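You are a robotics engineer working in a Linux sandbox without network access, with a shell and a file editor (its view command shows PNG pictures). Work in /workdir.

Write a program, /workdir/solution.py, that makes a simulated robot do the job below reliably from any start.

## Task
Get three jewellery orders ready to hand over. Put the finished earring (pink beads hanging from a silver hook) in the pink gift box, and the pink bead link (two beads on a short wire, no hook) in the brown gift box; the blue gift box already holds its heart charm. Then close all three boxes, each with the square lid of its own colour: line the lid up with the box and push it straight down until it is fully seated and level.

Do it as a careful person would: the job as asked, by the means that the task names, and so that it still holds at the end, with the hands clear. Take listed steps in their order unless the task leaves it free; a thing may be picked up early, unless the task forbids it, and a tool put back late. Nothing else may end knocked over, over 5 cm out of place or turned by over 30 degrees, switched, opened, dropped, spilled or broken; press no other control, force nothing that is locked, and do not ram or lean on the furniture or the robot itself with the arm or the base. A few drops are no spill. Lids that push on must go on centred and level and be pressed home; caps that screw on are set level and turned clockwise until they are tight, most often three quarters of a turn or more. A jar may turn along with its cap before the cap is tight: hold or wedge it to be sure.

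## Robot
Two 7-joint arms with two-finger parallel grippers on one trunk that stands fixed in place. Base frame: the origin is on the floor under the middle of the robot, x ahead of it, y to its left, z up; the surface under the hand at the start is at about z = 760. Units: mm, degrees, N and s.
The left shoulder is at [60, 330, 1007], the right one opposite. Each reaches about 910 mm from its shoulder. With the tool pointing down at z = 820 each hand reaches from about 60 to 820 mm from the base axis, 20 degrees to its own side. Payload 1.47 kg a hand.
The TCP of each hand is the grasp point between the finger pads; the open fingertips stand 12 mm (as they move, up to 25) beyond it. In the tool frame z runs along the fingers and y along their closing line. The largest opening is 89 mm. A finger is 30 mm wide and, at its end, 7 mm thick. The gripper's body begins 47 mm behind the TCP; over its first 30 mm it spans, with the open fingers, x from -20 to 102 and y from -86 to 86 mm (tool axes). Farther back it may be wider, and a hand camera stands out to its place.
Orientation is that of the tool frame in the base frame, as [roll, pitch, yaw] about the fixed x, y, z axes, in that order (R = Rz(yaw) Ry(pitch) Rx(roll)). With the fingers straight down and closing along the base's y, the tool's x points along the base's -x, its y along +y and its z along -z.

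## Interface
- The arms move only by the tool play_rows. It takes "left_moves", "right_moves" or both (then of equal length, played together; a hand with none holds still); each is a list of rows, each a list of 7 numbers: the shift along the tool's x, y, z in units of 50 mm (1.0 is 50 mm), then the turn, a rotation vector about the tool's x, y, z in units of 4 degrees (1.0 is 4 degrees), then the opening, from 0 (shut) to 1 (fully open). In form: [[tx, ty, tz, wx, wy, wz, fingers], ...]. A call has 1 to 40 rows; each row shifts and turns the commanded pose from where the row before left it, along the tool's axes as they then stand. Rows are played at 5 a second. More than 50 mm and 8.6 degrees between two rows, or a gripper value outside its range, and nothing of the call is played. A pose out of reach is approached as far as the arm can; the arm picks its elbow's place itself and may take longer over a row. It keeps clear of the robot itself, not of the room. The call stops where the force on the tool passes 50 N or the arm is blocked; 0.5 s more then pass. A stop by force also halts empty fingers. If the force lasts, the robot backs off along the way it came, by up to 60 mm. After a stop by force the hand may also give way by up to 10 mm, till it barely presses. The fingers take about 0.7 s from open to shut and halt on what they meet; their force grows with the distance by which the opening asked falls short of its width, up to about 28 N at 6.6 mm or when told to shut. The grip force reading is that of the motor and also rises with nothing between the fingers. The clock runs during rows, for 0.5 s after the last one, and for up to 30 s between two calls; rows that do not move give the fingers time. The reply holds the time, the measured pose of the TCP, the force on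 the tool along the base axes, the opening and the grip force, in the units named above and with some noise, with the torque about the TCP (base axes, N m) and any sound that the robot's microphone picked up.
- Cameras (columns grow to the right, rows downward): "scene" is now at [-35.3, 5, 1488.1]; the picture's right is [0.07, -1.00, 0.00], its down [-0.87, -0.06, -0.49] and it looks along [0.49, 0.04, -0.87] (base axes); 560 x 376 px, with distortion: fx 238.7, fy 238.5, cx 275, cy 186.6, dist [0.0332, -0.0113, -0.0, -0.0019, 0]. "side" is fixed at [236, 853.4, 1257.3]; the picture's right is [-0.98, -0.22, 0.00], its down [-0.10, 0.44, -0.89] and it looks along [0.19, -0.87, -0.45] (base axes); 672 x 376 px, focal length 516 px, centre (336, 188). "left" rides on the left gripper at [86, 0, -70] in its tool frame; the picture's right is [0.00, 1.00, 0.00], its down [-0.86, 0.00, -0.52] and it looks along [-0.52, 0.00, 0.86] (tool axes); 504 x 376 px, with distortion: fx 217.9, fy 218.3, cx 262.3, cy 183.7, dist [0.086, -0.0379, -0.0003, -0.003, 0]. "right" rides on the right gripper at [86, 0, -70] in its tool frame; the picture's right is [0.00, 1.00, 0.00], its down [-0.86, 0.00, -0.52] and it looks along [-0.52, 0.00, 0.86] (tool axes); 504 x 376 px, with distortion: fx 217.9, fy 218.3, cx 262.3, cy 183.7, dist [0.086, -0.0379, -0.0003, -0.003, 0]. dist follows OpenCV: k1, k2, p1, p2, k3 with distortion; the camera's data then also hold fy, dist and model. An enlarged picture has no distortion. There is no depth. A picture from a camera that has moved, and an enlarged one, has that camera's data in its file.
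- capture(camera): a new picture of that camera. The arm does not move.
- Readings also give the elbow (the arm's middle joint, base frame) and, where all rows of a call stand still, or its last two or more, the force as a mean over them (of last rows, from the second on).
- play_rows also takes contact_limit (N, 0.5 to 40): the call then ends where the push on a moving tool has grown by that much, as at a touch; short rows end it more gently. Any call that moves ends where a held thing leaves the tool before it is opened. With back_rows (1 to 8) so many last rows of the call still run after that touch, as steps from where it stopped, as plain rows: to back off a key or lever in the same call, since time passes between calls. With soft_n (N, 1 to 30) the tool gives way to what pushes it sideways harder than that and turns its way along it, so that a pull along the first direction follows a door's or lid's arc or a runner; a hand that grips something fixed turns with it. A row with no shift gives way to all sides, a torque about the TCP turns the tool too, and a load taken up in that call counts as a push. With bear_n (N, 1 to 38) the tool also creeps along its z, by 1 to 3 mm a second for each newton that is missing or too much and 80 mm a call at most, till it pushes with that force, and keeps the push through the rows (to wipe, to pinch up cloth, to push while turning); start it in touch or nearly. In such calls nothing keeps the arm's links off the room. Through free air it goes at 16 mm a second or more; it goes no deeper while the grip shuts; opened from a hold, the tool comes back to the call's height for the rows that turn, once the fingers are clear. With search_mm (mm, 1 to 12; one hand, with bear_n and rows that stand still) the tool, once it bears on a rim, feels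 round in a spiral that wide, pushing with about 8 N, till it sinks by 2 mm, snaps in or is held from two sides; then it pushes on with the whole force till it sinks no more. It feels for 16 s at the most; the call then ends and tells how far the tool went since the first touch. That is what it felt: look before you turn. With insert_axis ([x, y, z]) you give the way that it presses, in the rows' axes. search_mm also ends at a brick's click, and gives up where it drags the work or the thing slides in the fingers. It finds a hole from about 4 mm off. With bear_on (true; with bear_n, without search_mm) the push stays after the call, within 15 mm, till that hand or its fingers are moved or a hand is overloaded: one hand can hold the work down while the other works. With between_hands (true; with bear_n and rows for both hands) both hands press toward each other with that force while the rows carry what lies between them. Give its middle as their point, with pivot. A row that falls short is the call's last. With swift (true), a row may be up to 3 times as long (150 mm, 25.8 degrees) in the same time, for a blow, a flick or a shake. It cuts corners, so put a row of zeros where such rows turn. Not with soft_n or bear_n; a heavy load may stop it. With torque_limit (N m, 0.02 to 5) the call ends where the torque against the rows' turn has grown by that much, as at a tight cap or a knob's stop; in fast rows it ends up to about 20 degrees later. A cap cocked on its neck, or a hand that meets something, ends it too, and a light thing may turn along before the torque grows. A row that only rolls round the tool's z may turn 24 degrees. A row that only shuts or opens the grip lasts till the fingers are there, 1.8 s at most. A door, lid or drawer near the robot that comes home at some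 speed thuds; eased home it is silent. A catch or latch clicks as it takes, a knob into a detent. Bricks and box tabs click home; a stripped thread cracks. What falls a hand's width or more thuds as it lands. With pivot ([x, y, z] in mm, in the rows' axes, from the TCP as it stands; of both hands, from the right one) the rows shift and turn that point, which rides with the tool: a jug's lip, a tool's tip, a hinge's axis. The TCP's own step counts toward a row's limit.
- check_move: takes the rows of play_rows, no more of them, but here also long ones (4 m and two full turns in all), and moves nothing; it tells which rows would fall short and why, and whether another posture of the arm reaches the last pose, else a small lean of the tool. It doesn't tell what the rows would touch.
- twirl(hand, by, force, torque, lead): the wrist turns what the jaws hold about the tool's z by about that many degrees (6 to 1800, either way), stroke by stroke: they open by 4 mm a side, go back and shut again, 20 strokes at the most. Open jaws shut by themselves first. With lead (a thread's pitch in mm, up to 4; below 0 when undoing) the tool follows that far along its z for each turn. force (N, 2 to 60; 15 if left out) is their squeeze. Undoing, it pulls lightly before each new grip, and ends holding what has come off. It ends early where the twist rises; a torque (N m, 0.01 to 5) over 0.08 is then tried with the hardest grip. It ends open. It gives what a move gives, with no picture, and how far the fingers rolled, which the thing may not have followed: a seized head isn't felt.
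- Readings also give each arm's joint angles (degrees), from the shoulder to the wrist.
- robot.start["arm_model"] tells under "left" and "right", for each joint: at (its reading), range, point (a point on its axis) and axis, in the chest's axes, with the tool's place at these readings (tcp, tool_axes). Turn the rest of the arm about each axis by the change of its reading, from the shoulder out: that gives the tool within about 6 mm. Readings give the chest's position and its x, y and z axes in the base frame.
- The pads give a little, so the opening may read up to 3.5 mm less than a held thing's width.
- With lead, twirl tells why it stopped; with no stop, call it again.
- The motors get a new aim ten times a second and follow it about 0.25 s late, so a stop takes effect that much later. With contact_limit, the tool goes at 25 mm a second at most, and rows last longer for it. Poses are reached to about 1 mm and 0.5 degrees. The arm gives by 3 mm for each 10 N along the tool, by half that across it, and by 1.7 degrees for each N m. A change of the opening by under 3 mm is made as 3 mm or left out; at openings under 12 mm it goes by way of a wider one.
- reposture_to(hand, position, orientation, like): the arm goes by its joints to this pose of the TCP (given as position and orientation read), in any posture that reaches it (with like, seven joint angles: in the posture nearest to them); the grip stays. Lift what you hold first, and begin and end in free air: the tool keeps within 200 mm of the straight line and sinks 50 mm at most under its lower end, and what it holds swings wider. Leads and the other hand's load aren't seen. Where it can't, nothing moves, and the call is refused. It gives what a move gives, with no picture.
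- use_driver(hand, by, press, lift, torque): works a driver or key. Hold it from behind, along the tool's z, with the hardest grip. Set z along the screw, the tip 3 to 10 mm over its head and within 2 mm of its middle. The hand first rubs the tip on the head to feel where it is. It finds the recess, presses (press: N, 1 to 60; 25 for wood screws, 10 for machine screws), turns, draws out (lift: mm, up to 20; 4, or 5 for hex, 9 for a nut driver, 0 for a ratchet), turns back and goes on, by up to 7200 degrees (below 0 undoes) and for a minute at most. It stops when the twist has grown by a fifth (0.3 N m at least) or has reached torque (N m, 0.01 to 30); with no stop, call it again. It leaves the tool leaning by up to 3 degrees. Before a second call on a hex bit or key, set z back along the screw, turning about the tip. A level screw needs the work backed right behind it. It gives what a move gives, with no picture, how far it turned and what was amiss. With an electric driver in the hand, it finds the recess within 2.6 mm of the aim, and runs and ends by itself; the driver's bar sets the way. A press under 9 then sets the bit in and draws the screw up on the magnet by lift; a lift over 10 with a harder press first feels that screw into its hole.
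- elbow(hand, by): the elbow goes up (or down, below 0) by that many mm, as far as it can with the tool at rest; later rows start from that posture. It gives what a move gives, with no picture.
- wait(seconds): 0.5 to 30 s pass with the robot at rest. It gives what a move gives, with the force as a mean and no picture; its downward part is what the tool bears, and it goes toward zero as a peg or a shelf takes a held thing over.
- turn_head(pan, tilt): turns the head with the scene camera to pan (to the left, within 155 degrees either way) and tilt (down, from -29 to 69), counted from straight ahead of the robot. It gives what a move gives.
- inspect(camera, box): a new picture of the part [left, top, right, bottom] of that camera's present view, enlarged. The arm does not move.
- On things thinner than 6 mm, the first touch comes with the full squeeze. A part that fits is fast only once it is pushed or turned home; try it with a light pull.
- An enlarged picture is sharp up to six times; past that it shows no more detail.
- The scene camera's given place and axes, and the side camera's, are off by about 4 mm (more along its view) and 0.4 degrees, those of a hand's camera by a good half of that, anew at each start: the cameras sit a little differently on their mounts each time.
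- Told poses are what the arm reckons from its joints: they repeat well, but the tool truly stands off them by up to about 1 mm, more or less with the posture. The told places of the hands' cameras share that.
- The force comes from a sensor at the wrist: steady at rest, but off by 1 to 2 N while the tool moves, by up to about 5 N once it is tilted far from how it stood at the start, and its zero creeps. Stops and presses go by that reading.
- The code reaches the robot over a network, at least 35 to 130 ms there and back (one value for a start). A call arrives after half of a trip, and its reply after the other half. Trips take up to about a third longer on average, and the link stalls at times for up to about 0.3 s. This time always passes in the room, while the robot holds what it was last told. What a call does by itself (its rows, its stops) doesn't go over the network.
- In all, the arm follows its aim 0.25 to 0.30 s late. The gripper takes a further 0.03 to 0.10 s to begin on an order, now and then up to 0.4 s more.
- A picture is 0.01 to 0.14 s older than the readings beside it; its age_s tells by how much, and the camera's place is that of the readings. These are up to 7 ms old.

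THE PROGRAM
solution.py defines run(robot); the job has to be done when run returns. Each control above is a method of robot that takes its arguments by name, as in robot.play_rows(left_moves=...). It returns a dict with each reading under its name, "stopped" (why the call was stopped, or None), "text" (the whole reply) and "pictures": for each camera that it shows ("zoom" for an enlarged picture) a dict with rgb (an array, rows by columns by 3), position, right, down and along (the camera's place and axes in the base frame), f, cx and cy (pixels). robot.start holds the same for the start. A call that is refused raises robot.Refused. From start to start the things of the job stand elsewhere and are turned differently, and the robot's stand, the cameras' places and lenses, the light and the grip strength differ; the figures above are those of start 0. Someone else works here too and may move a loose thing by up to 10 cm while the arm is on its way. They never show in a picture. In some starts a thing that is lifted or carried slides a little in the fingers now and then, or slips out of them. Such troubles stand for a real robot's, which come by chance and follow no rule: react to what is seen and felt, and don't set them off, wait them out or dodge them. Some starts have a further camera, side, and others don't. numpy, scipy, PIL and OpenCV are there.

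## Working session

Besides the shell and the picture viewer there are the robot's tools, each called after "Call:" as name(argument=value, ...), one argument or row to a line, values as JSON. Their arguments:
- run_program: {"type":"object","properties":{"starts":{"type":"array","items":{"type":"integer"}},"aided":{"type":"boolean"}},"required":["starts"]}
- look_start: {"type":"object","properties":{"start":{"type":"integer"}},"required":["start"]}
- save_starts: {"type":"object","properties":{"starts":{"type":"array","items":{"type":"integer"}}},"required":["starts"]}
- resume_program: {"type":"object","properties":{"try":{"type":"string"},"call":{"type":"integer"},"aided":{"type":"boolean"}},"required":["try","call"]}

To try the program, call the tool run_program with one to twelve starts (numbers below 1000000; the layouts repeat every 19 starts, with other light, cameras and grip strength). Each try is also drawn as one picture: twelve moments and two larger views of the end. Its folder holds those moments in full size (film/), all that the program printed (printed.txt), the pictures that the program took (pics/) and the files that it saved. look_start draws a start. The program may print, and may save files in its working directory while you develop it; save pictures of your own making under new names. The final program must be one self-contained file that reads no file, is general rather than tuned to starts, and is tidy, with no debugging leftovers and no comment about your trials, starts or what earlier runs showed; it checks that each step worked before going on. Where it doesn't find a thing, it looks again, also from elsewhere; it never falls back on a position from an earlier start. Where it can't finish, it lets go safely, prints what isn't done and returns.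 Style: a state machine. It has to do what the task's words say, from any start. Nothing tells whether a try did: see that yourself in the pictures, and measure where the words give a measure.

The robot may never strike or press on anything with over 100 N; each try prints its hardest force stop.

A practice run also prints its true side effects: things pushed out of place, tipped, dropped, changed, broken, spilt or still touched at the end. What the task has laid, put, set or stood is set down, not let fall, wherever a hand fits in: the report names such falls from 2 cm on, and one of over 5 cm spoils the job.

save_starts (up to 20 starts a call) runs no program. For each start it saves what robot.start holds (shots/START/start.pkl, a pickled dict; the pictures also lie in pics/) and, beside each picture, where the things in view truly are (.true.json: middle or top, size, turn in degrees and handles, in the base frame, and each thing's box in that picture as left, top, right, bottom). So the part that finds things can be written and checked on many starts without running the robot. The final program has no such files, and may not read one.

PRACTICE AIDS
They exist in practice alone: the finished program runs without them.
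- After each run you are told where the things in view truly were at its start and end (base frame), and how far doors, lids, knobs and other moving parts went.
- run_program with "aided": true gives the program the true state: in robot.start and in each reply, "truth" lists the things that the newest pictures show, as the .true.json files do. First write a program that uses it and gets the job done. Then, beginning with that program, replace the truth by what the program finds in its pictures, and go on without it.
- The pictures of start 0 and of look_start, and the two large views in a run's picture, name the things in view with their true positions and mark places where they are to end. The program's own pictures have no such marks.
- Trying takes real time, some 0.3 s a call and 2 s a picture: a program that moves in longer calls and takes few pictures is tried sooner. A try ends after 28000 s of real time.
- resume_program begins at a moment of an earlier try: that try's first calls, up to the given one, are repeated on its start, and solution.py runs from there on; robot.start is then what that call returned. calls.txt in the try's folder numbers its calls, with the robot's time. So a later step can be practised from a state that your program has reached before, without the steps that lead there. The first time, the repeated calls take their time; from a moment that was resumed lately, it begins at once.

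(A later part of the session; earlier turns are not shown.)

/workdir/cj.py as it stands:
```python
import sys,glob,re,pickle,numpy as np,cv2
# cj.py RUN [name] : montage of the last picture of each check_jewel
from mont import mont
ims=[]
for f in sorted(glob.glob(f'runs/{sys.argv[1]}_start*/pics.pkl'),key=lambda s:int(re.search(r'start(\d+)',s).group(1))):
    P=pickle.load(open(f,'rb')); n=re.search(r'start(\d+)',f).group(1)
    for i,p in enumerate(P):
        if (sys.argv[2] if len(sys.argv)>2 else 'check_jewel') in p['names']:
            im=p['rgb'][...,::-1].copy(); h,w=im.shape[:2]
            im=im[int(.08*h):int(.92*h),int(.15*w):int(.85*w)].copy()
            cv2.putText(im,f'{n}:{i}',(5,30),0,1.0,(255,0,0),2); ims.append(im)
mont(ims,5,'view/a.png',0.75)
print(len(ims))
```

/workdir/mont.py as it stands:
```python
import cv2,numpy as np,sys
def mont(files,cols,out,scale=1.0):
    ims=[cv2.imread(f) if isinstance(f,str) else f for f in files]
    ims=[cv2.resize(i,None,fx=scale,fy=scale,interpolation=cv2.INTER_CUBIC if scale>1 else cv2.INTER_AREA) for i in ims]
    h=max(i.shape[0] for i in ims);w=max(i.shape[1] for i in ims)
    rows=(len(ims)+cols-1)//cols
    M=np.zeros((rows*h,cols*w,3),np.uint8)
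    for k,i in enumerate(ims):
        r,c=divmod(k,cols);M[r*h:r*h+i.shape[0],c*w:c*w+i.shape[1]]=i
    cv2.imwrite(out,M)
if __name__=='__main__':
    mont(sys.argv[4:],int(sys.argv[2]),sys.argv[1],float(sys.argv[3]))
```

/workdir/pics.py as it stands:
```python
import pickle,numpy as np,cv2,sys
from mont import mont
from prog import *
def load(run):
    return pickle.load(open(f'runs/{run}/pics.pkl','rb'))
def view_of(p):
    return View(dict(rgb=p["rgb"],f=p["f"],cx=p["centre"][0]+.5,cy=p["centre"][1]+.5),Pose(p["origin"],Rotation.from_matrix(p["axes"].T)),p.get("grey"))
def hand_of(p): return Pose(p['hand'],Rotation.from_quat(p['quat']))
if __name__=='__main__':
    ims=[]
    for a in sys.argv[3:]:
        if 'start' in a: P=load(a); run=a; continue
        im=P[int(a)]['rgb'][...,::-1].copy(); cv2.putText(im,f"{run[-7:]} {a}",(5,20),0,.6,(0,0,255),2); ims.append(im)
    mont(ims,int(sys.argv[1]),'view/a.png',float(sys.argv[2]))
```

Call:
run_program(
  starts=[143,18,28,121,148,149,150,151,152,153,154,155],
)

```text
start 143: the program ran to its end; ended at 308 s after 229 calls; force stops 0; side effects: none; picture: runs/042_start143/film.png
truly, at the start (base frame, mm): gift box middle [484.0, -112.0, 773.0], turned -79.0 degrees; gift box middle [376.0, 160.0, 773.0], turned -160.0 degrees; gift box lid middle [521.0, -258.0, 766.0], turned 85.0 degrees; gift box lid middle [446.0, 44.0, 766.0], turned -121.0 degrees; gift box lid middle [362.0, 341.0, 766.0], turned 118.0 degrees; gift box middle [480.0, 160.0, 773.0], turned -90.0 degrees; heart charm middle [489.0, 160.0, 762.0], turned -90.0 degrees; round-nose pliers handle middle [582.0, -5.0, 766.0], turned to -0.0 degrees (shut 0.0, open 15.0); sorting dish middle [630.0, 430.0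, 772.0], turned -90.0 degrees; sorting dish middle [650.0, -150.0, 772.0], turned -90.0 degrees; round-nose pliers middle [607.0, -2.0, 766.0], turned -90.0 degrees; steel bangle middle [700.0, -235.0, 762.0], turned -90.0 degrees; brass bangle middle [670.0, -320.0, 762.0], turned -90.0 degrees; flat-nose pliers handle middle [784.0, 75.0, 764.0], turned to -0.0 degrees (shut 0.0, open 24.0); sponge middle [630.0, -430.0, 776.0]; sorting dish middle [710.0, 520.0, 772.0], turned -90.0 degrees
truly, at the end (base frame, mm): gift box middle [485.0, -112.0, 773.0], turned -78.0 degrees; gift box middle [376.0, 160.0, 773.0], turned -160.0 degrees; gift box lid middle [376.0, 159.0, 781.0], turned -160.0 degrees; gift box lid middle [485.0, -112.0, 781.0], turned -168.0 degrees; gift box lid middle [480.0, 159.0, 781.0], turned 90.0 degrees; gift box middle [480.0, 159.0, 773.0], turned -90.0 degrees; sponge middle [630.0, -430.0, 776.0]; sorting dish middle [630.0, 430.0, 772.0], turned -90.0 degrees; water jug middle [680.0, -575.0, 832.0], turned -70.0 degrees
truly, parts that move: round-nose pliers handle turns from 0 (shut) to 15 (open) degrees: -0 at the start, -0 to -0 on the way, -0 at the end; flat-nose pliers handle turns from 0 (shut) to 24 (open) degrees: -0 at the start, -0 to -0 on the way, -0 at the end; kitchen scale tare button slides from 0 (shut) to 2 (open) mm: -0 at the start, -0 to -0 on the way, -0 at the end; bead drop turns from -125 (shut) to 125 (open) degrees: -60.6 at the start, -60.6 to -8.4 on the way, -28.8 at the end; cleaner lid turns from 0 (shut) to 100 (open) degrees: -0 at the start, -0 to -0 on the way, -0 at the end; hook eye turns from 0 (shut) to 70 (open) degrees: -0 at the start, -0 to -0 on the way, -0 at the end; hook eye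 turns from 0 (shut) to 70 (open) degrees: -0 at the start, -0 to -0 on the way, -0 at the end; hook eye turns from 0 (shut) to 70 (open) degrees: -0 at the start, -0 to -0 on the way, -0 at the end
link: the fingers did not get down to the beads
link: the fingers did not get down to the beads
link: the fingers did not get down to the beads
pink: the lid caught on the rim
Both pieces are packed and all three boxes are closed.

start 18: the program ran to its end; ended at 213 s after 157 calls; force stops 0; side effects: none; picture: runs/042_start18/film.png
truly, at the start (base frame, mm): gift box middle [380.0, 30.0, 773.0], turned 17.0 degrees; gift box middle [514.0, -72.0, 773.0], turned 26.0 degrees; gift box lid middle [340.0, -74.0, 766.0], turned 7.0 degrees; gift box lid middle [522.0, -343.0, 766.0], turned 162.0 degrees; gift box lid middle [492.0, 309.0, 766.0], turned 16.0 degrees; gift box middle [480.0, 60.0, 773.0], turned -90.0 degrees; heart charm middle [489.0, 60.0, 762.0], turned -90.0 degrees; bead drop middle [408.0, -332.0, 763.0], turned to -60.6 degrees (shut -125.0, open 125.0); round-nose pliers handle middle [582.0, -105.0, 766.0], turned to -0.0 degrees (shut 0.0, open 15.0); sorting dish middle [650.0, -250.0, 772.0], turned -90.0 degrees; round-nose pliers middle [607.0, -102.0, 766.0], turned -90.0 degrees; steel bangle middle [700.0, -335.0, 762.0], turned -90.0 degrees
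truly, at the end (base frame, mm): gift box middle [380.0, 32.0, 773.0], turned 17.0 degrees; gift box middle [514.0, -69.0, 773.0], turned 25.0 degrees; gift box lid middle [514.0, -68.0, 781.0], turned 25.0 degrees; gift box lid middle [380.0, 32.0, 781.0], turned -73.0 degrees; gift box lid middle [480.0, 60.0, 781.0], turned -90.0 degrees; gift box middle [480.0, 59.0, 773.0], turned -90.0 degrees; kitchen scale tare button middle [574.0, 565.0, 779.0], slid to -0.0 (shut 0.0, open 2.0); sponge middle [630.0, -530.0, 776.0]
truly, parts that move: bead drop turns from -125 (shut) to 125 (open) degrees: -60.6 at the start, -69.5 to -13.5 on the way, -25.6 at the end; round-nose pliers handle turns from 0 (shut) to 15 (open) degrees: -0 at the start, -0 to -0 on the way, -0 at the end; kitchen scale tare button slides from 0 (shut) to 2 (open) mm: -0 at the start, -0 to -0 on the way, -0 at the end; flat-nose pliers handle turns from 0 (shut) to 24 (open) degrees: -0 at the start, -0 to -0 on the way, -0 at the end; cleaner time key slides from 0 (shut) to 2 (open) mm: -0 at the start, -0 to -0 on the way, -0 at the end
Both pieces are packed and all three boxes are closed.

start 28: the program ran to its end; ended at 261 s after 183 calls; force stops 0; side effects: none; picture: runs/042_start28/film.png
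truly, at the start (base frame, mm): gift box middle [483.0, -109.0, 773.0], turned 165.0 degrees; gift box middle [475.0, 80.0, 773.0], turned -61.0 degrees; gift box lid middle [634.0, -26.0, 766.0], turned -11.0 degrees; gift box lid middle [472.0, -212.0, 766.0], turned -105.0 degrees; gift box lid middle [613.0, 420.0, 766.0], turned 3.0 degrees; gift box middle [580.0, 110.0, 773.0], turned -90.0 degrees; heart charm middle [589.0, 110.0, 762.0], turned -90.0 degrees; round-nose pliers handle middle [682.0, -55.0, 766.0], turned to -0.0 degrees (shut 0.0, open 15.0); round-nose pliers middle [707.0, -52.0, 766.0], turned -90.0 degrees; sorting dish middle [750.0, -200.0, 772.0], turned -90.0 degrees; sorting dish middle [730.0, 380.0, 772.0], turned -90.0 degrees
truly, at the end (base frame, mm): gift box middle [483.0, -108.0, 773.0], turned 165.0 degrees; gift box middle [475.0, 80.0, 773.0], turned -61.0 degrees; gift box lid middle [475.0, 81.0, 781.0], turned -61.0 degrees; gift box lid middle [484.0, -109.0, 781.0], turned -15.0 degrees; gift box lid middle [581.0, 109.0, 781.0], turned -90.0 degrees; gift box middle [580.0, 109.0, 773.0], turned -90.0 degrees
truly, parts that move: round-nose pliers handle turns from 0 (shut) to 15 (open) degrees: -0 at the start, -0 to -0 on the way, -0 at the end; flat-nose pliers handle turns from 0 (shut) to 24 (open) degrees: -0 at the start, -0 to -0 on the way, -0 at the end; cleaner time key slides from 0 (shut) to 2 (open) mm: -0 at the start, -0 to -0 on the way, -0 at the end; cleaner start key slides from 0 (shut) to 2 (open) mm: -0 at the start, -0 to -0 on the way, -0 at the end; top drawer unit drawer slides from 0 (shut) to 455 (open) mm: 0 at the start, 0 to 0 on the way, 0 at the end; bead drop turns from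 -125 (shut) to 125 (open) degrees: -60.6 at the start, -60.8 to -14.9 on the way, -42.1 at the end; kitchen scale tare button slides from 0 (shut) to 2 (open) mm: -0 at the start, -0 to -0 on the way, -0 at the end
pink: the lid caught on the rim
Both pieces are packed and all three boxes are closed.

start 121: the program ran to its end; ended at 192 s after 153 calls; force stops 0; side effects: none; picture: runs/042_start121/film.png
truly, at the start (base frame, mm): gift box middle [433.0, -281.0, 773.0], turned 170.0 degrees; gift box middle [578.0, -257.0, 773.0], turned -131.0 degrees; gift box lid middle [504.0, -387.0, 766.0], turned 135.0 degrees; gift box lid middle [540.0, -138.0, 766.0], turned -66.0 degrees; gift box lid middle [560.0, 251.0, 766.0], turned 34.0 degrees; gift box middle [530.0, 110.0, 773.0], turned -90.0 degrees; heart charm middle [539.0, 110.0, 762.0], turned -90.0 degrees; round-nose pliers handle middle [632.0, -55.0, 766.0], turned to -0.0 degrees (shut 0.0, open 15.0); round-nose pliers middle [657.0, -52.0, 766.0], turned -90.0 degrees; sorting dish middle [700.0, -200.0, 772.0], turned -90.0 degrees
truly, at the end (base frame, mm): gift box middle [435.0, -280.0, 773.0], turned 170.0 degrees; gift box middle [564.0, -244.0, 773.0], turned -128.0 degrees; gift box lid middle [564.0, -244.0, 781.0], turned 142.0 degrees; gift box lid middle [435.0, -280.0, 781.0], turned -100.0 degrees; gift box lid middle [532.0, 109.0, 781.0], turned 90.0 degrees; gift box middle [531.0, 109.0, 773.0], turned -90.0 degrees
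truly, parts that move: round-nose pliers handle turns from 0 (shut) to 15 (open) degrees: -0 at the start, -0 to -0 on the way, -0 at the end; kitchen scale tare button slides from 0 (shut) to 2 (open) mm: -0 at the start, -0 to -0 on the way, -0 at the end; cleaner time key slides from 0 (shut) to 2 (open) mm: -0 at the start, -0 to -0 on the way, -0 at the end; cleaner start key slides from 0 (shut) to 2 (open) mm: -0 at the start, -0 to -0 on the way, -0 at the end; cleaner lid turns from 0 (shut) to 100 (open) degrees: -0 at the start, -0 to -0 on the way, -0 at the end; bead drop turns from -125 (shut) to 125 (open) degrees: -43.9 at the start, -44.6 to -19.3 on the way, -44.6 at the end; flat-nose pliers handle turns from 0 (shut) to 24 (open) degrees: -0 at the start, -0 to -0 on the way, -0 at the end
Both pieces are packed and all three boxes are closed.

start 148: the program ran to its end; ended at 226 s after 162 calls; force stops 0; side effects: none; picture: runs/042_start148/film.png
truly, at the start (base frame, mm): gift box middle [409.0, 47.0, 773.0], turned 35.0 degrees; gift box middle [583.0, -32.0, 773.0], turned 160.0 degrees; gift box lid middle [585.0, -344.0, 766.0], turned -160.0 degrees; gift box lid middle [413.0, -100.0, 766.0], turned -172.0 degrees; gift box lid middle [475.0, 233.0, 766.0], turned -133.0 degrees; gift box middle [530.0, 110.0, 773.0], turned -90.0 degrees; round-nose pliers handle middle [632.0, -55.0, 766.0], turned to -0.0 degrees (shut 0.0, open 15.0); round-nose pliers middle [657.0, -52.0, 766.0], turned -90.0 degrees; sorting dish middle [700.0, -200.0, 772.0], turned -90.0 degrees; kitchen scale tare button middle [624.0, 615.0, 779.0], slid to -0.0 (shut 0.0, open 2.0); heart charm middle [539.0, 110.0,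 762.0], turned -90.0 degrees
truly, at the end (base frame, mm): gift box middle [410.0, 47.0, 773.0], turned 35.0 degrees; gift box middle [583.0, -32.0, 773.0], turned 160.0 degrees; gift box lid middle [583.0, -32.0, 781.0], turned -110.0 degrees; gift box lid middle [409.0, 48.0, 781.0], turned 125.0 degrees; gift box lid middle [531.0, 109.0, 781.0], turned 180.0 degrees; gift box middle [530.0, 109.0, 773.0], turned -90.0 degrees; kitchen scale tare button middle [624.0, 615.0, 779.0], slid to -0.0 (shut 0.0, open 2.0)
truly, parts that move: round-nose pliers handle turns from 0 (shut) to 15 (open) degrees: -0 at the start, -0 to -0 on the way, -0 at the end; kitchen scale tare button slides from 0 (shut) to 2 (open) mm: -0 at the start, -0 to -0 on the way, -0 at the end; flat-nose pliers handle turns from 0 (shut) to 24 (open) degrees: -0 at the start, -0 to -0 on the way, -0 at the end; bead drop turns from -125 (shut) to 125 (open) degrees: -60.6 at the start, -60.6 to -24.9 on the way, -35.6 at the end; top drawer unit drawer slides from 0 (shut) to 455 (open) mm: 0 at the start, 0 to 0 on the way, 0 at the end
Both pieces are packed and all three boxes are closed.

start 149: the program ran to its end; ended at 221 s after 162 calls; force stops 0; side effects: none; picture: runs/042_start149/film.png
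truly, at the start (base frame, mm): gift box middle [269.0, 164.0, 773.0], turned 174.0 degrees; gift box middle [253.0, 57.0, 773.0], turned 113.0 degrees; gift box lid middle [329.0, -269.0, 766.0], turned -12.0 degrees; gift box lid middle [343.0, -167.0, 766.0], turned 175.0 degrees; gift box lid middle [422.0, 306.0, 766.0], turned -180.0 degrees; gift box middle [380.0, 160.0, 773.0], turned -90.0 degrees; sorting dish middle [550.0, -150.0, 772.0], turned -90.0 degrees; steel bangle middle [600.0, -235.0, 762.0], turned -90.0 degrees; round-nose pliers handle middle [482.0, -5.0, 766.0], turned to -0.0 degrees (shut 0.0, open 15.0); heart charm middle [389.0, 160.0, 762.0], turned -90.0 degrees; round-nose pliers middle [507.0, -2.0, 766.0], turned -90.0 degrees; brass bangle middle [570.0, -320.0, 762.0], turned -90.0 degrees; sponge middle [530.0, -430.0, 776.0]; heart charm middle [700.0, -72.0, 770.0], turned 20.0 degrees; heart charm middle [734.0, -95.0, 770.0], turned -65.0 degrees; heart charm middle [703.0, -22.0, 770.0], turned 25.0 degrees
truly, at the end (base frame, mm): gift box middle [270.0, 165.0, 773.0], turned 174.0 degrees; gift box middle [254.0, 58.0, 773.0], turned 113.0 degrees; gift box lid middle [254.0, 58.0, 781.0], turned 113.0 degrees; gift box lid middle [270.0, 165.0, 781.0], turned 174.0 degrees; gift box lid middle [381.0, 159.0, 781.0], turned 90.0 degrees; gift box middle [381.0, 159.0, 773.0], turned -90.0 degrees; water jug middle [580.0, -575.0, 832.0], turned -70.0 degrees; kitchen scale tare button middle [474.0, 665.0, 779.0], slid to -0.0 (shut 0.0, open 2.0); sponge middle [530.0, -430.0, 776.0]; sorting dish middle [530.0, 430.0, 772.0], turned -90.0 degrees; sorting dish middle [610.0, 520.0, 772.0], turned -90.0 degrees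; brass bangle middle [570.0, -320.0, 762.0], turned -90.0 degrees; kitchen scale middle [560.0, 720.0, 769.0], turned -90.0 degrees
truly, parts that move: round-nose pliers handle turns from 0 (shut) to 15 (open) degrees: -0 at the start, -0 to -0 on the way, -0 at the end; kitchen scale tare button slides from 0 (shut) to 2 (open) mm: -0 at the start, -0 to -0 on the way, -0 at the end; bead drop turns from -125 (shut) to 125 (open) degrees: -60.6 at the start, -82.6 to -15.2 on the way, -38.1 at the end; phone side button slides from 0 (shut) to 1 (open) mm: -0 at the start, -0 to -0 on the way, -0 at the end; flat-nose pliers handle turns from 0 (shut) to 24 (open) degrees: -0 at the start, -0 to -0 on the way, -0 at the end; hook eye turns from 0 (shut) to 70 (open) degrees: -0 at the start, -0 to -0 on the way, -0 at the end
Both pieces are packed and all three boxes are closed.

start 150: the program ran to its end; ended at 215 s after 159 calls; force stops 0; side effects: none; picture: runs/042_start150/film.png
truly, at the start (base frame, mm): gift box middle [377.0, -22.0, 773.0], turned -164.0 degrees; gift box middle [386.0, 106.0, 773.0], turned -160.0 degrees; gift box lid middle [511.0, -161.0, 766.0], turned 150.0 degrees; gift box lid middle [369.0, -228.0, 766.0], turned 72.0 degrees; gift box lid middle [408.0, 376.0, 766.0], turned 119.0 degrees; gift box middle [480.0, 110.0, 773.0], turned -90.0 degrees; heart charm middle [489.0, 110.0, 762.0], turned -90.0 degrees; round-nose pliers handle middle [582.0, -55.0, 766.0], turned to -0.0 degrees (shut 0.0, open 15.0); round-nose pliers middle [607.0, -52.0, 766.0], turned -90.0 degrees; sorting dish middle [650.0, -200.0, 772.0], turned -90.0 degrees
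truly, at the end (base frame, mm): gift box middle [377.0, -21.0, 773.0], turned -164.0 degrees; gift box middle [386.0, 104.0, 773.0], turned -160.0 degrees; gift box lid middle [385.0, 104.0, 781.0], turned -160.0 degrees; gift box lid middle [377.0, -21.0, 781.0], turned 105.0 degrees; gift box lid middle [480.0, 109.0, 781.0], turned 90.0 degrees; gift box middle [480.0, 110.0, 773.0], turned -90.0 degrees; kitchen scale tare button middle [574.0, 615.0, 779.0], slid to -0.0 (shut 0.0, open 2.0); sponge middle [630.0, -480.0, 776.0]
truly, parts that move: round-nose pliers handle turns from 0 (shut) to 15 (open) degrees: -0 at the start, -0 to -0 on the way, -0 at the end; kitchen scale tare button slides from 0 (shut) to 2 (open) mm: -0 at the start, -0 to -0 on the way, -0 at the end; bead drop turns from -125 (shut) to 125 (open) degrees: -60.6 at the start, -67.8 to -8.1 on the way, -28.6 at the end; cleaner time key slides from 0 (shut) to 2 (open) mm: -0 at the start, -0 to -0 on the way, -0 at the end; cleaner start key slides from 0 (shut) to 2 (open) mm: -0 at the start, -0 to -0 on the way, -0 at the end; flat-nose pliers handle turns from 0 (shut) to 24 (open) degrees: -0 at the start, -0 to -0 on the way, -0 at the end
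Both pieces are packed and all three boxes are closed.

start 151: the program ran to its end; ended at 223 s after 168 calls; force stops 0; side effects: none; picture: runs/042_start151/film.png
truly, at the start (base frame, mm): bead link middle [647.0, -75.0, 763.0], turned -95.0 degrees; gift box middle [380.0, 30.0, 773.0], turned 17.0 degrees; gift box middle [514.0, -72.0, 773.0], turned 26.0 degrees; gift box lid middle [340.0, -74.0, 766.0], turned 7.0 degrees; gift box lid middle [522.0, -343.0, 766.0], turned 162.0 degrees; gift box lid middle [492.0, 309.0, 766.0], turned 16.0 degrees; gift box middle [480.0, 60.0, 773.0], turned -90.0 degrees; sorting dish middle [650.0, -250.0, 772.0], turned -90.0 degrees; round-nose pliers handle middle [582.0, -105.0, 766.0], turned to -0.0 degrees (shut 0.0, open 15.0); round-nose pliers middle [607.0, -102.0, 766.0], turned -90.0 degrees; bead drop middle [408.0, -332.0, 763.0], turned to -60.6 degrees (shut -125.0, open 125.0); steel bangle middle [700.0, -335.0, 762.0], turned -90.0 degrees; brass bangle middle [670.0, -420.0, 762.0], turned -90.0 degrees; heart charm middle [800.0, -172.0, 770.0], turned 20.0 degrees; heart charm middle [489.0, 60.0, 762.0], turned -90.0 degrees; heart charm middle [803.0, -122.0, 770.0], turned 25.0 degrees
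truly, at the end (base frame, mm): gift box middle [380.0, 30.0, 773.0], turned 18.0 degrees; gift box middle [515.0, -75.0, 773.0], turned 26.0 degrees; gift box lid middle [516.0, -75.0, 781.0], turned -64.0 degrees; gift box lid middle [381.0, 30.0, 781.0], turned -72.0 degrees; gift box lid middle [480.0, 59.0, 781.0], turned 0.0 degrees; gift box middle [481.0, 59.0, 773.0], turned -90.0 degrees; kitchen scale tare button middle [574.0, 565.0, 779.0], slid to -0.0 (shut 0.0, open 2.0); sponge middle [630.0, -530.0, 776.0]
truly, parts that move: round-nose pliers handle turns from 0 (shut) to 15 (open) degrees: -0 at the start, -0 to -0 on the way, -0 at the end; bead drop turns from -125 (shut) to 125 (open) degrees: -60.6 at the start, -64.3 to 15.2 on the way, -35.9 at the end; kitchen scale tare button slides from 0 (shut) to 2 (open) mm: -0 at the start, -0 to -0 on the way, -0 at the end; flat-nose pliers handle turns from 0 (shut) to 24 (open) degrees: -0 at the start, -0 to -0 on the way, -0 at the end
brown: the lid caught on the rim
Both pieces are packed and all three boxes are closed.

start 152: the program ran to its end; ended at 238 s after 181 calls; force stops 0; side effects: none; picture: runs/042_start152/film.png
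truly, at the start (base frame, mm): bead link middle [557.0, 374.0, 763.0], turned -149.0 degrees; gift box middle [344.0, -22.0, 773.0], turned -69.0 degrees; gift box middle [488.0, -68.0, 773.0], turned 152.0 degrees; gift box lid middle [429.0, -323.0, 766.0], turned 111.0 degrees; gift box lid middle [345.0, -160.0, 766.0], turned 160.0 degrees; gift box lid middle [360.0, 162.0, 766.0], turned 70.0 degrees; gift box middle [480.0, 160.0, 773.0], turned -90.0 degrees; sorting dish middle [650.0, -150.0, 772.0], turned -90.0 degrees; round-nose pliers handle middle [582.0, -5.0, 766.0], turned to -0.0 degrees (shut 0.0, open 15.0); heart charm middle [489.0, 160.0, 762.0], turned -90.0 degrees; round-nose pliers middle [607.0, -2.0, 766.0], turned -90.0 degrees; brass bangle middle [670.0, -320.0, 762.0], turned -90.0 degrees; steel bangle middle [700.0, -235.0, 762.0], turned -90.0 degrees; sponge middle [630.0, -430.0, 776.0]
truly, at the end (base frame, mm): bead link middle [344.0, -21.0, 765.0], turned 111.0 degrees; gift box middle [344.0, -22.0, 773.0], turned -69.0 degrees; gift box middle [489.0, -67.0, 773.0], turned 152.0 degrees; gift box lid middle [489.0, -68.0, 781.0], turned 152.0 degrees; gift box lid middle [345.0, -22.0, 781.0], turned -159.0 degrees; gift box lid middle [481.0, 159.0, 781.0], turned -1.0 degrees; gift box middle [481.0, 159.0, 773.0], turned -90.0 degrees; kitchen scale tare button middle [574.0, 665.0, 779.0], slid to -0.0 (shut 0.0, open 2.0); sponge middle [630.0, -430.0, 776.0]; sorting dish middle [630.0, 430.0, 772.0], turned -90.0 degrees; water jug middle [680.0, -575.0, 832.0], turned -70.0 degrees
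truly, parts that move: round-nose pliers handle turns from 0 (shut) to 15 (open) degrees: -0 at the start, -0 to -0 on the way, -0 at the end; kitchen scale tare button slides from 0 (shut) to 2 (open) mm: -0 at the start, -0 to -0 on the way, -0 at the end; bead drop turns from -125 (shut) to 125 (open) degrees: -60.6 at the start, -60.6 to -18.1 on the way, -55.1 at the end; cleaner time key slides from 0 (shut) to 2 (open) mm: -0 at the start, -0 to -0 on the way, -0 at the end; cleaner start key slides from 0 (shut) to 2 (open) mm: -0 at the start, -0 to -0 on the way, -0 at the end; flat-nose pliers handle turns from 0 (shut) to 24 (open) degrees: -0 at the start, -0 to -0 on the way, -0 at the end
pink: the lid slid in the fingers
pink: the lid slid in the fingers
Both pieces are packed and all three boxes are closed.

start 153: the program ran to its end; ended at 230 s after 166 calls; force stops 0; side effects: none; picture: runs/042_start153/film.png
truly, at the start (base frame, mm): bead link middle [592.0, 236.0, 763.0], turned 108.0 degrees; gift box middle [379.0, 83.0, 773.0], turned -172.0 degrees; gift box middle [491.0, -14.0, 773.0], turned -89.0 degrees; gift box lid middle [498.0, -112.0, 766.0], turned 118.0 degrees; gift box lid middle [364.0, -8.0, 766.0], turned 87.0 degrees; gift box lid middle [420.0, 494.0, 766.0], turned 90.0 degrees; gift box middle [480.0, 160.0, 773.0], turned -90.0 degrees; round-nose pliers handle middle [582.0, -5.0, 766.0], turned to -0.0 degrees (shut 0.0, open 15.0); round-nose pliers middle [607.0, -2.0, 766.0], turned -90.0 degrees; sorting dish middle [650.0, -150.0, 772.0], turned -90.0 degrees; heart charm middle [489.0, 160.0, 762.0], turned -90.0 degrees; sorting dish middle [630.0, 430.0, 772.0], turned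 -90.0 degrees; steel bangle middle [700.0, -235.0, 762.0], turned -90.0 degrees; brass bangle middle [670.0, -320.0, 762.0], turned -90.0 degrees; heart charm middle [800.0, -72.0, 770.0], turned 20.0 degrees; heart charm middle [803.0, -22.0, 770.0], turned 25.0 degrees
truly, at the end (base frame, mm): gift box middle [380.0, 83.0, 773.0], turned -172.0 degrees; gift box middle [493.0, -15.0, 773.0], turned -89.0 degrees; gift box lid middle [493.0, -14.0, 781.0], turned 91.0 degrees; gift box lid middle [380.0, 83.0, 781.0], turned 98.0 degrees; gift box lid middle [481.0, 158.0, 781.0], turned 0.0 degrees; gift box middle [481.0, 159.0, 773.0], turned -90.0 degrees; kitchen scale tare button middle [574.0, 665.0, 779.0], slid to -0.0 (shut 0.0, open 2.0); sponge middle [630.0, -430.0, 776.0]; sorting dish middle [630.0, 430.0, 772.0], turned -90.0 degrees; water jug middle [680.0, -575.0, 832.0], turned -70.0 degrees
truly, parts that move: round-nose pliers handle turns from 0 (shut) to 15 (open) degrees: -0 at the start, -0 to -0 on the way, -0 at the end; kitchen scale tare button slides from 0 (shut) to 2 (open) mm: -0 at the start, -0 to -0 on the way, -0 at the end; flat-nose pliers handle turns from 0 (shut) to 24 (open) degrees: -0 at the start, -0 to -0 on the way, -0 at the end; bead drop turns from -125 (shut) to 125 (open) degrees: -60.6 at the start, -69.7 to 14.5 on the way, -22.7 at the end; hook eye turns from 0 (shut) to 70 (open) degrees: -0 at the start, -0 to -0 on the way, -0 at the end
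Both pieces are packed and all three boxes are closed.

start 154: the program ran to its end; ended at 240 s after 175 calls; force stops 0; side effects: none; picture: runs/042_start154/film.png
truly, at the start (base frame, mm): gift box middle [484.0, -137.0, 773.0], turned -130.0 degrees; gift box middle [387.0, 25.0, 773.0], turned -110.0 degrees; gift box lid middle [369.0, -221.0, 766.0], turned 11.0 degrees; gift box lid middle [473.0, -403.0, 766.0], turned -29.0 degrees; gift box lid middle [400.0, 371.0, 766.0], turned 8.0 degrees; gift box middle [480.0, 60.0, 773.0], turned -90.0 degrees; heart charm middle [489.0, 60.0, 762.0], turned -90.0 degrees; sorting dish middle [630.0, 330.0, 772.0], turned -90.0 degrees; round-nose pliers handle middle [582.0, -105.0, 766.0], turned to -0.0 degrees (shut 0.0, open 15.0); sorting dish middle [650.0, -250.0, 772.0], turned -90.0 degrees; round-nose pliers middle [607.0, -102.0, 766.0], turned -90.0 degrees
truly, at the end (base frame, mm): gift box middle [395.0, -115.0, 773.0], turned -127.0 degrees; gift box middle [388.0, 26.0, 773.0], turned -110.0 degrees; gift box lid middle [388.0, 26.0, 781.0], turned 70.0 degrees; gift box lid middle [396.0, -115.0, 781.0], turned 53.0 degrees; gift box lid middle [480.0, 59.0, 781.0], turned -90.0 degrees; gift box middle [480.0, 59.0, 773.0], turned -90.0 degrees; kitchen scale tare button middle [574.0, 565.0, 779.0], slid to -0.0 (shut 0.0, open 2.0); sponge middle [630.0, -530.0, 776.0]
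truly, parts that move: round-nose pliers handle turns from 0 (shut) to 15 (open) degrees: -0 at the start, -0 to -0 on the way, -0 at the end; kitchen scale tare button slides from 0 (shut) to 2 (open) mm: -0 at the start, -0 to -0 on the way, -0 at the end; flat-nose pliers handle turns from 0 (shut) to 24 (open) degrees: -0 at the start, -0 to -0 on the way, -0 at the end; bead drop turns from -125 (shut) to 125 (open) degrees: -60.6 at the start, -67.1 to -16 on the way, -42 at the end; hook eye turns from 0 (shut) to 70 (open) degrees: -0 at the start, -0 to -0 on the way, -0 at the end; hook eye turns from 0 (shut) to 70 (open) degrees: -0 at the start, -0 to -0 on the way, -0 at the end; hook eye turns from 0 (shut) to 70 (open) degrees: -0 at the start, -0 to -0 on the way, -0 at the end
Both pieces are packed and all three boxes are closed.

start 155: the program ran to its end; ended at 224 s after 162 calls; force stops 0; side effects: none; picture: runs/042_start155/film.png
truly, at the start (base frame, mm): gift box middle [449.0, -136.0, 773.0], turned 149.0 degrees; gift box middle [475.0, 103.0, 773.0], turned -79.0 degrees; gift box lid middle [583.0, -110.0, 766.0], turned 144.0 degrees; gift box lid middle [448.0, -347.0, 766.0], turned -82.0 degrees; gift box lid middle [601.0, 492.0, 766.0], turned -147.0 degrees; gift box middle [580.0, 160.0, 773.0], turned -90.0 degrees; heart charm middle [589.0, 160.0, 762.0], turned -90.0 degrees; round-nose pliers handle middle [682.0, -5.0, 766.0], turned to -0.0 degrees (shut 0.0, open 15.0); sorting dish middle [750.0, -150.0, 772.0], turned -90.0 degrees; round-nose pliers middle [707.0, -2.0, 766.0], turned -90.0 degrees; sorting dish middle [730.0, 430.0, 772.0], turned -90.0 degrees
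truly, at the end (base frame, mm): gift box middle [451.0, -135.0, 773.0], turned 149.0 degrees; gift box middle [474.0, 103.0, 773.0], turned -79.0 degrees; gift box lid middle [474.0, 102.0, 781.0], turned -169.0 degrees; gift box lid middle [450.0, -135.0, 781.0], turned -31.0 degrees; gift box lid middle [580.0, 160.0, 781.0], turned -180.0 degrees; gift box middle [580.0, 160.0, 773.0], turned -90.0 degrees
truly, parts that move: round-nose pliers handle turns from 0 (shut) to 15 (open) degrees: -0 at the start, -0 to -0 on the way, -0 at the end; bead drop turns from -125 (shut) to 125 (open) degrees: -60.6 at the start, -60.6 to -0.1 on the way, -34.9 at the end; top drawer unit drawer slides from 0 (shut) to 455 (open) mm: 0 at the start, 0 to 0 on the way, 0 at the end; flat-nose pliers handle turns from 0 (shut) to 24 (open) degrees: -0 at the start, -0 to -0 on the way, -0 at the end; kitchen scale tare button slides from 0 (shut) to 2 (open) mm: -0 at the start, -0 to -0 on the way, -0 at the end
Both pieces are packed and all three boxes are closed.
```

```bash
cd /workdir && python3 ev.py 042; awk '/== put_jewel \[.earring/{f=1} /== choose/{f=0} f' runs/042_start121/log.txt | grep -v "pic " | cut -c1-215; grep -E "^==|sight_box" runs/042_start154/log.txt | cut -c1-90 | sed -n 1,40p; python3 cj.py 042
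```

```text
042_start143 push_lid [pink] caught  SHIFT (0.46 -0.03 0.21 | 0.50 1.98 0.12) 1.85 share 0.99 settle 0.32 0.42 0.6 
042_start148 find_lid [pink] jump63
042_start151 push_lid [brown] caught  SHIFT (0.33 -0.07 0.09 | 0.48 1.76 0.05) 1.57 share 1.00 settle -0.14  0.23  0.  ; find_lid [blue] none55
042_start152 align_lid [pink] slid  SHIFT (0.18 -0.02 0.22 | 1.56 1.92 1.21) 2.55 share 0.29 settle -0.16 -0.08  0.7 ; align_lid [pink] slid  SHIFT (0.43 -0.10 -2.11 | -0.17 1.21 0.06) 3.02 share 0.94 settle -0.22  0.16  0.04; find_lid [brown] jump51
042_start154 put_jewel [link] none50; put_jewel [link] none150; put_jewel [link] none150
042_start28 push_lid [pink] caught  SHIFT (-0.14 -0.00 0.04 | -0.47 -2.38 0.09) 1.92 share 0.96 settle -0.35  0.33 -0.72
== put_jewel ['earring']
     32.0 play r n=17  pos=[577.8, -259.3, 841.8] rpy=[-0.4, 0.1, -40.6] F=[0.1, -0.1, 0.1] T=[0.01, 0.02, 0.0] op=5.7/21.7 j=-54,46,73,111,-51,63,-98 
    sight_box 50 (579.14 -257.88 786.44 | 0.00 0.00 49.48)
     32.9 play r n=1  pos=[579.2, -258.2, 842.5] rpy=[0.3, 0.0, -40.7] F=[0.2, 0.3, 0.1] T=[-0.04, 0.03, -0.01] op=5.7/22.3 j=-53,47,73,110,-51,64,-98 
    sight_box 50 (579.17 -257.72 786.64 | 0.00 0.00 49.54)
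     33.9 play r n=1  pos=[581.3, -259.3, 842.2] rpy=[-0.1, -0.3, -40.2] F=[0.0, -0.1, -0.1] T=[0.02, -0.01, -0.01] op=5.7/21.9 j=-53,47,73,110,-51,64,-99 
     37.2 play r n=13 {'contact_limit': 3.0} pos=[581.8, -258.7, 797.2] rpy=[0.0, 0.4, -40.2] F=[0.2, -0.1, -0.1] T=[0.0, 0.02, 0.0] op=5.7/21.8 j=-50,50,67,111,-55,59,-97 stopped in row 13 (right hand): the force o
     39.9 play r n=10 {'bear_n': 3} pos=[570.6, -250.3, 792.1] rpy=[0.0, 0.4, -40.2] F=[0.4, 0.0, 0.7] T=[0.0, 0.03, 0.0] op=5.7/21.6 j=-50,49,67,114,-56,58,-95 
     41.2 play r n=6 {'contact_limit': 3.0} pos=[570.8, -250.4, 790.7] rpy=[0.0, 0.4, -40.2] F=[0.2, 0.1, 0.5] T=[0.0, 0.02, -0.01] op=5.7/22.5 j=-50,49,67,114,-56,58,-95 stopped in row 4 (right hand): the force on 
     42.4 play r n=2  pos=[570.8, -250.4, 790.6] rpy=[0.0, 0.4, -40.2] F=[0.1, 0.0, 0.0] T=[0.01, 0.02, 0.0] op=14.7/0.0 j=-50,49,67,114,-56,58,-95 
     44.0 play r n=4  pos=[571.3, -250.5, 844.8] rpy=[-0.2, -0.3, -40.2] F=[0.1, -0.2, 0.1] T=[0.03, 0.01, -0.01] op=14.7/0.1 j=-53,45,73,112,-49,62,-99 
   box (579.17 -257.72 786.64 | 0.00 0.00 -40.46) in_hand None
== check_jewel ['earring']
     45.0 play r n=2  pos=[624.1, -297.0, 844.8] rpy=[0.2, -0.2, -40.7] F=[0.3, 0.1, -0.2] T=[-0.03, 0.03, -0.01] op=88.8/0.0 j=-49,49,67,100,-50,67,-106 
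    jewels [([568.2, -248.2], 131, 0.76, 95)]
== survey ['earring']
== choose ['earring']
== find_jewel ['earring']
== pick_jewel ['earring']
== put_jewel ['earring']
    pic 4 ['look', 'sight_box', '_sight_box']
    sight_box 50 (387.81 24.07 786.45 | 0.00 0.00 70.13)
    pic 5 ['look', 'sight_box', '_sight_box']
    sight_box 50 (387.92 23.99 786.37 | 0.00 0.00 70.06)
== check_jewel ['earring']
== choose ['link']
== find_jewel ['link']
== pick_jewel ['link']
== put_jewel ['link']
    pic 10 ['look', 'sight_box', '_sight_box']
    sight_box 50 None
    pic 11 ['look', 'sight_box', '_sight_box']
    sight_box 150 None
    pic 12 ['look', 'sight_box', '_sight_box']
    sight_box 150 None
    pic 13 ['look', 'sight_box', '_sight_box']
    sight_box 150 (394.59 -115.54 786.11 | 0.00 0.00 52.75)
    pic 14 ['look', 'sight_box', '_sight_box']
    sight_box 50 (394.72 -115.11 785.98 | 0.00 0.00 52.69)
== check_jewel ['link']
== choose ['pink']
== find_lid ['pink']
== pick_lid ['pink']
== align_lid ['pink']
    pic 18 ['look', 'sight_box', '_sight_box']
    sight_box 50 (388.36 24.97 786.46 | 0.00 0.00 70.16)
    pic 19 ['look', 'sight_box', '_sight_box']
    sight_box 50 (388.12 24.98 786.72 | 0.00 0.00 70.17)
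== push_lid ['pink']
== press_lid ['pink']
== check_lid ['pink']
== choose ['brown']
== find_lid ['brown']
== pick_lid ['brown']
== align_lid ['brown']
26
```

```bash
cd /workdir && python3 -c "
import cv2
a=cv2.imread('view/a.png'); cv2.imwrite('view/a.png',cv2.resize(a,None,fx=0.7,fy=0.7,interpolation=cv2.INTER_AREA))"; sed -n 212,222p control.py
```

```text
        local = camera.inverse().apply(points)
        pixels = (self.lens["f"] * local[:, :2] / np.maximum(local[:, 2:], 20)
                  + [self.lens["cx"], self.lens["cy"]])
        whole = np.array(self.lens["rgb"].shape[1::-1])
        low, high = np.clip([pixels.min(0) - 6, pixels.max(0) + 6], 0, whole)
        size = whole * max(0.17, *((high - low) / whole))
        corner = np.clip((low + high - size) / 2, 0, whole - size)
        reply = self.robot.inspect(camera=self.name, box=[int(n) for n in (*corner, *corner + size)])
        return View(reply["pictures"]["zoom"], camera, self.grey)

    def calibrate(self):
```

View /workdir/view/a.png

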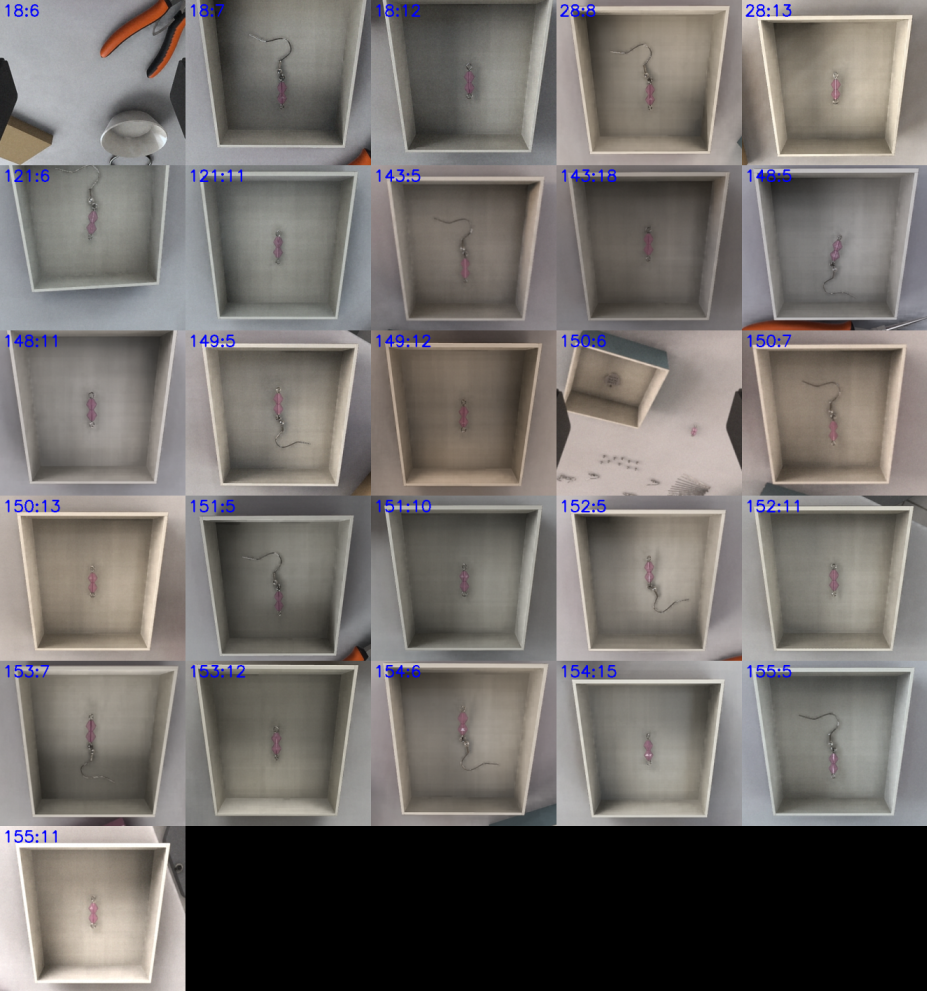

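```bash
cd /workdir && grep -n "pic " runs/042_start121/log.txt | sed -n 5,20p | cut -c1-80; python3 pics.py 2 1.0 042_start121 6 14
```

```text
30:    pic 4 ['look', 'sight_box', '_sight_box']
33:    pic 5 ['look', 'sight_box', '_sight_box']
44:    pic 6 ['look', 'check_jewel', 'g']
49:    pic 7 ['look', 'look_around', 'sight_jewel']
54:    pic 8 ['look', 'look_around', 'sight_jewel']
66:    pic 9 ['look', 'sight_box', '_sight_box']
69:    pic 10 ['look', 'sight_box', '_sight_box']
79:    pic 11 ['look', 'check_jewel', 'g']
84:    pic 12 ['look', 'look_around', 'sight_lid']
87:    pic 13 ['look', 'look_around', 'sight_lid']
99:    pic 14 ['look', 'sight_box', '_sight_box']
103:    pic 15 ['look', 'sight_box', '_sight_box']
111:    pic 16 ['look', 'lid_has_shifted', 'align_lid']
116:    pic 17 ['look', 'lid_has_shifted', 'push_lid']
129:    pic 18 ['look', 'look_around', 'check_lid']
134:    pic 19 ['look', 'look_around', 'sight_lid']
```

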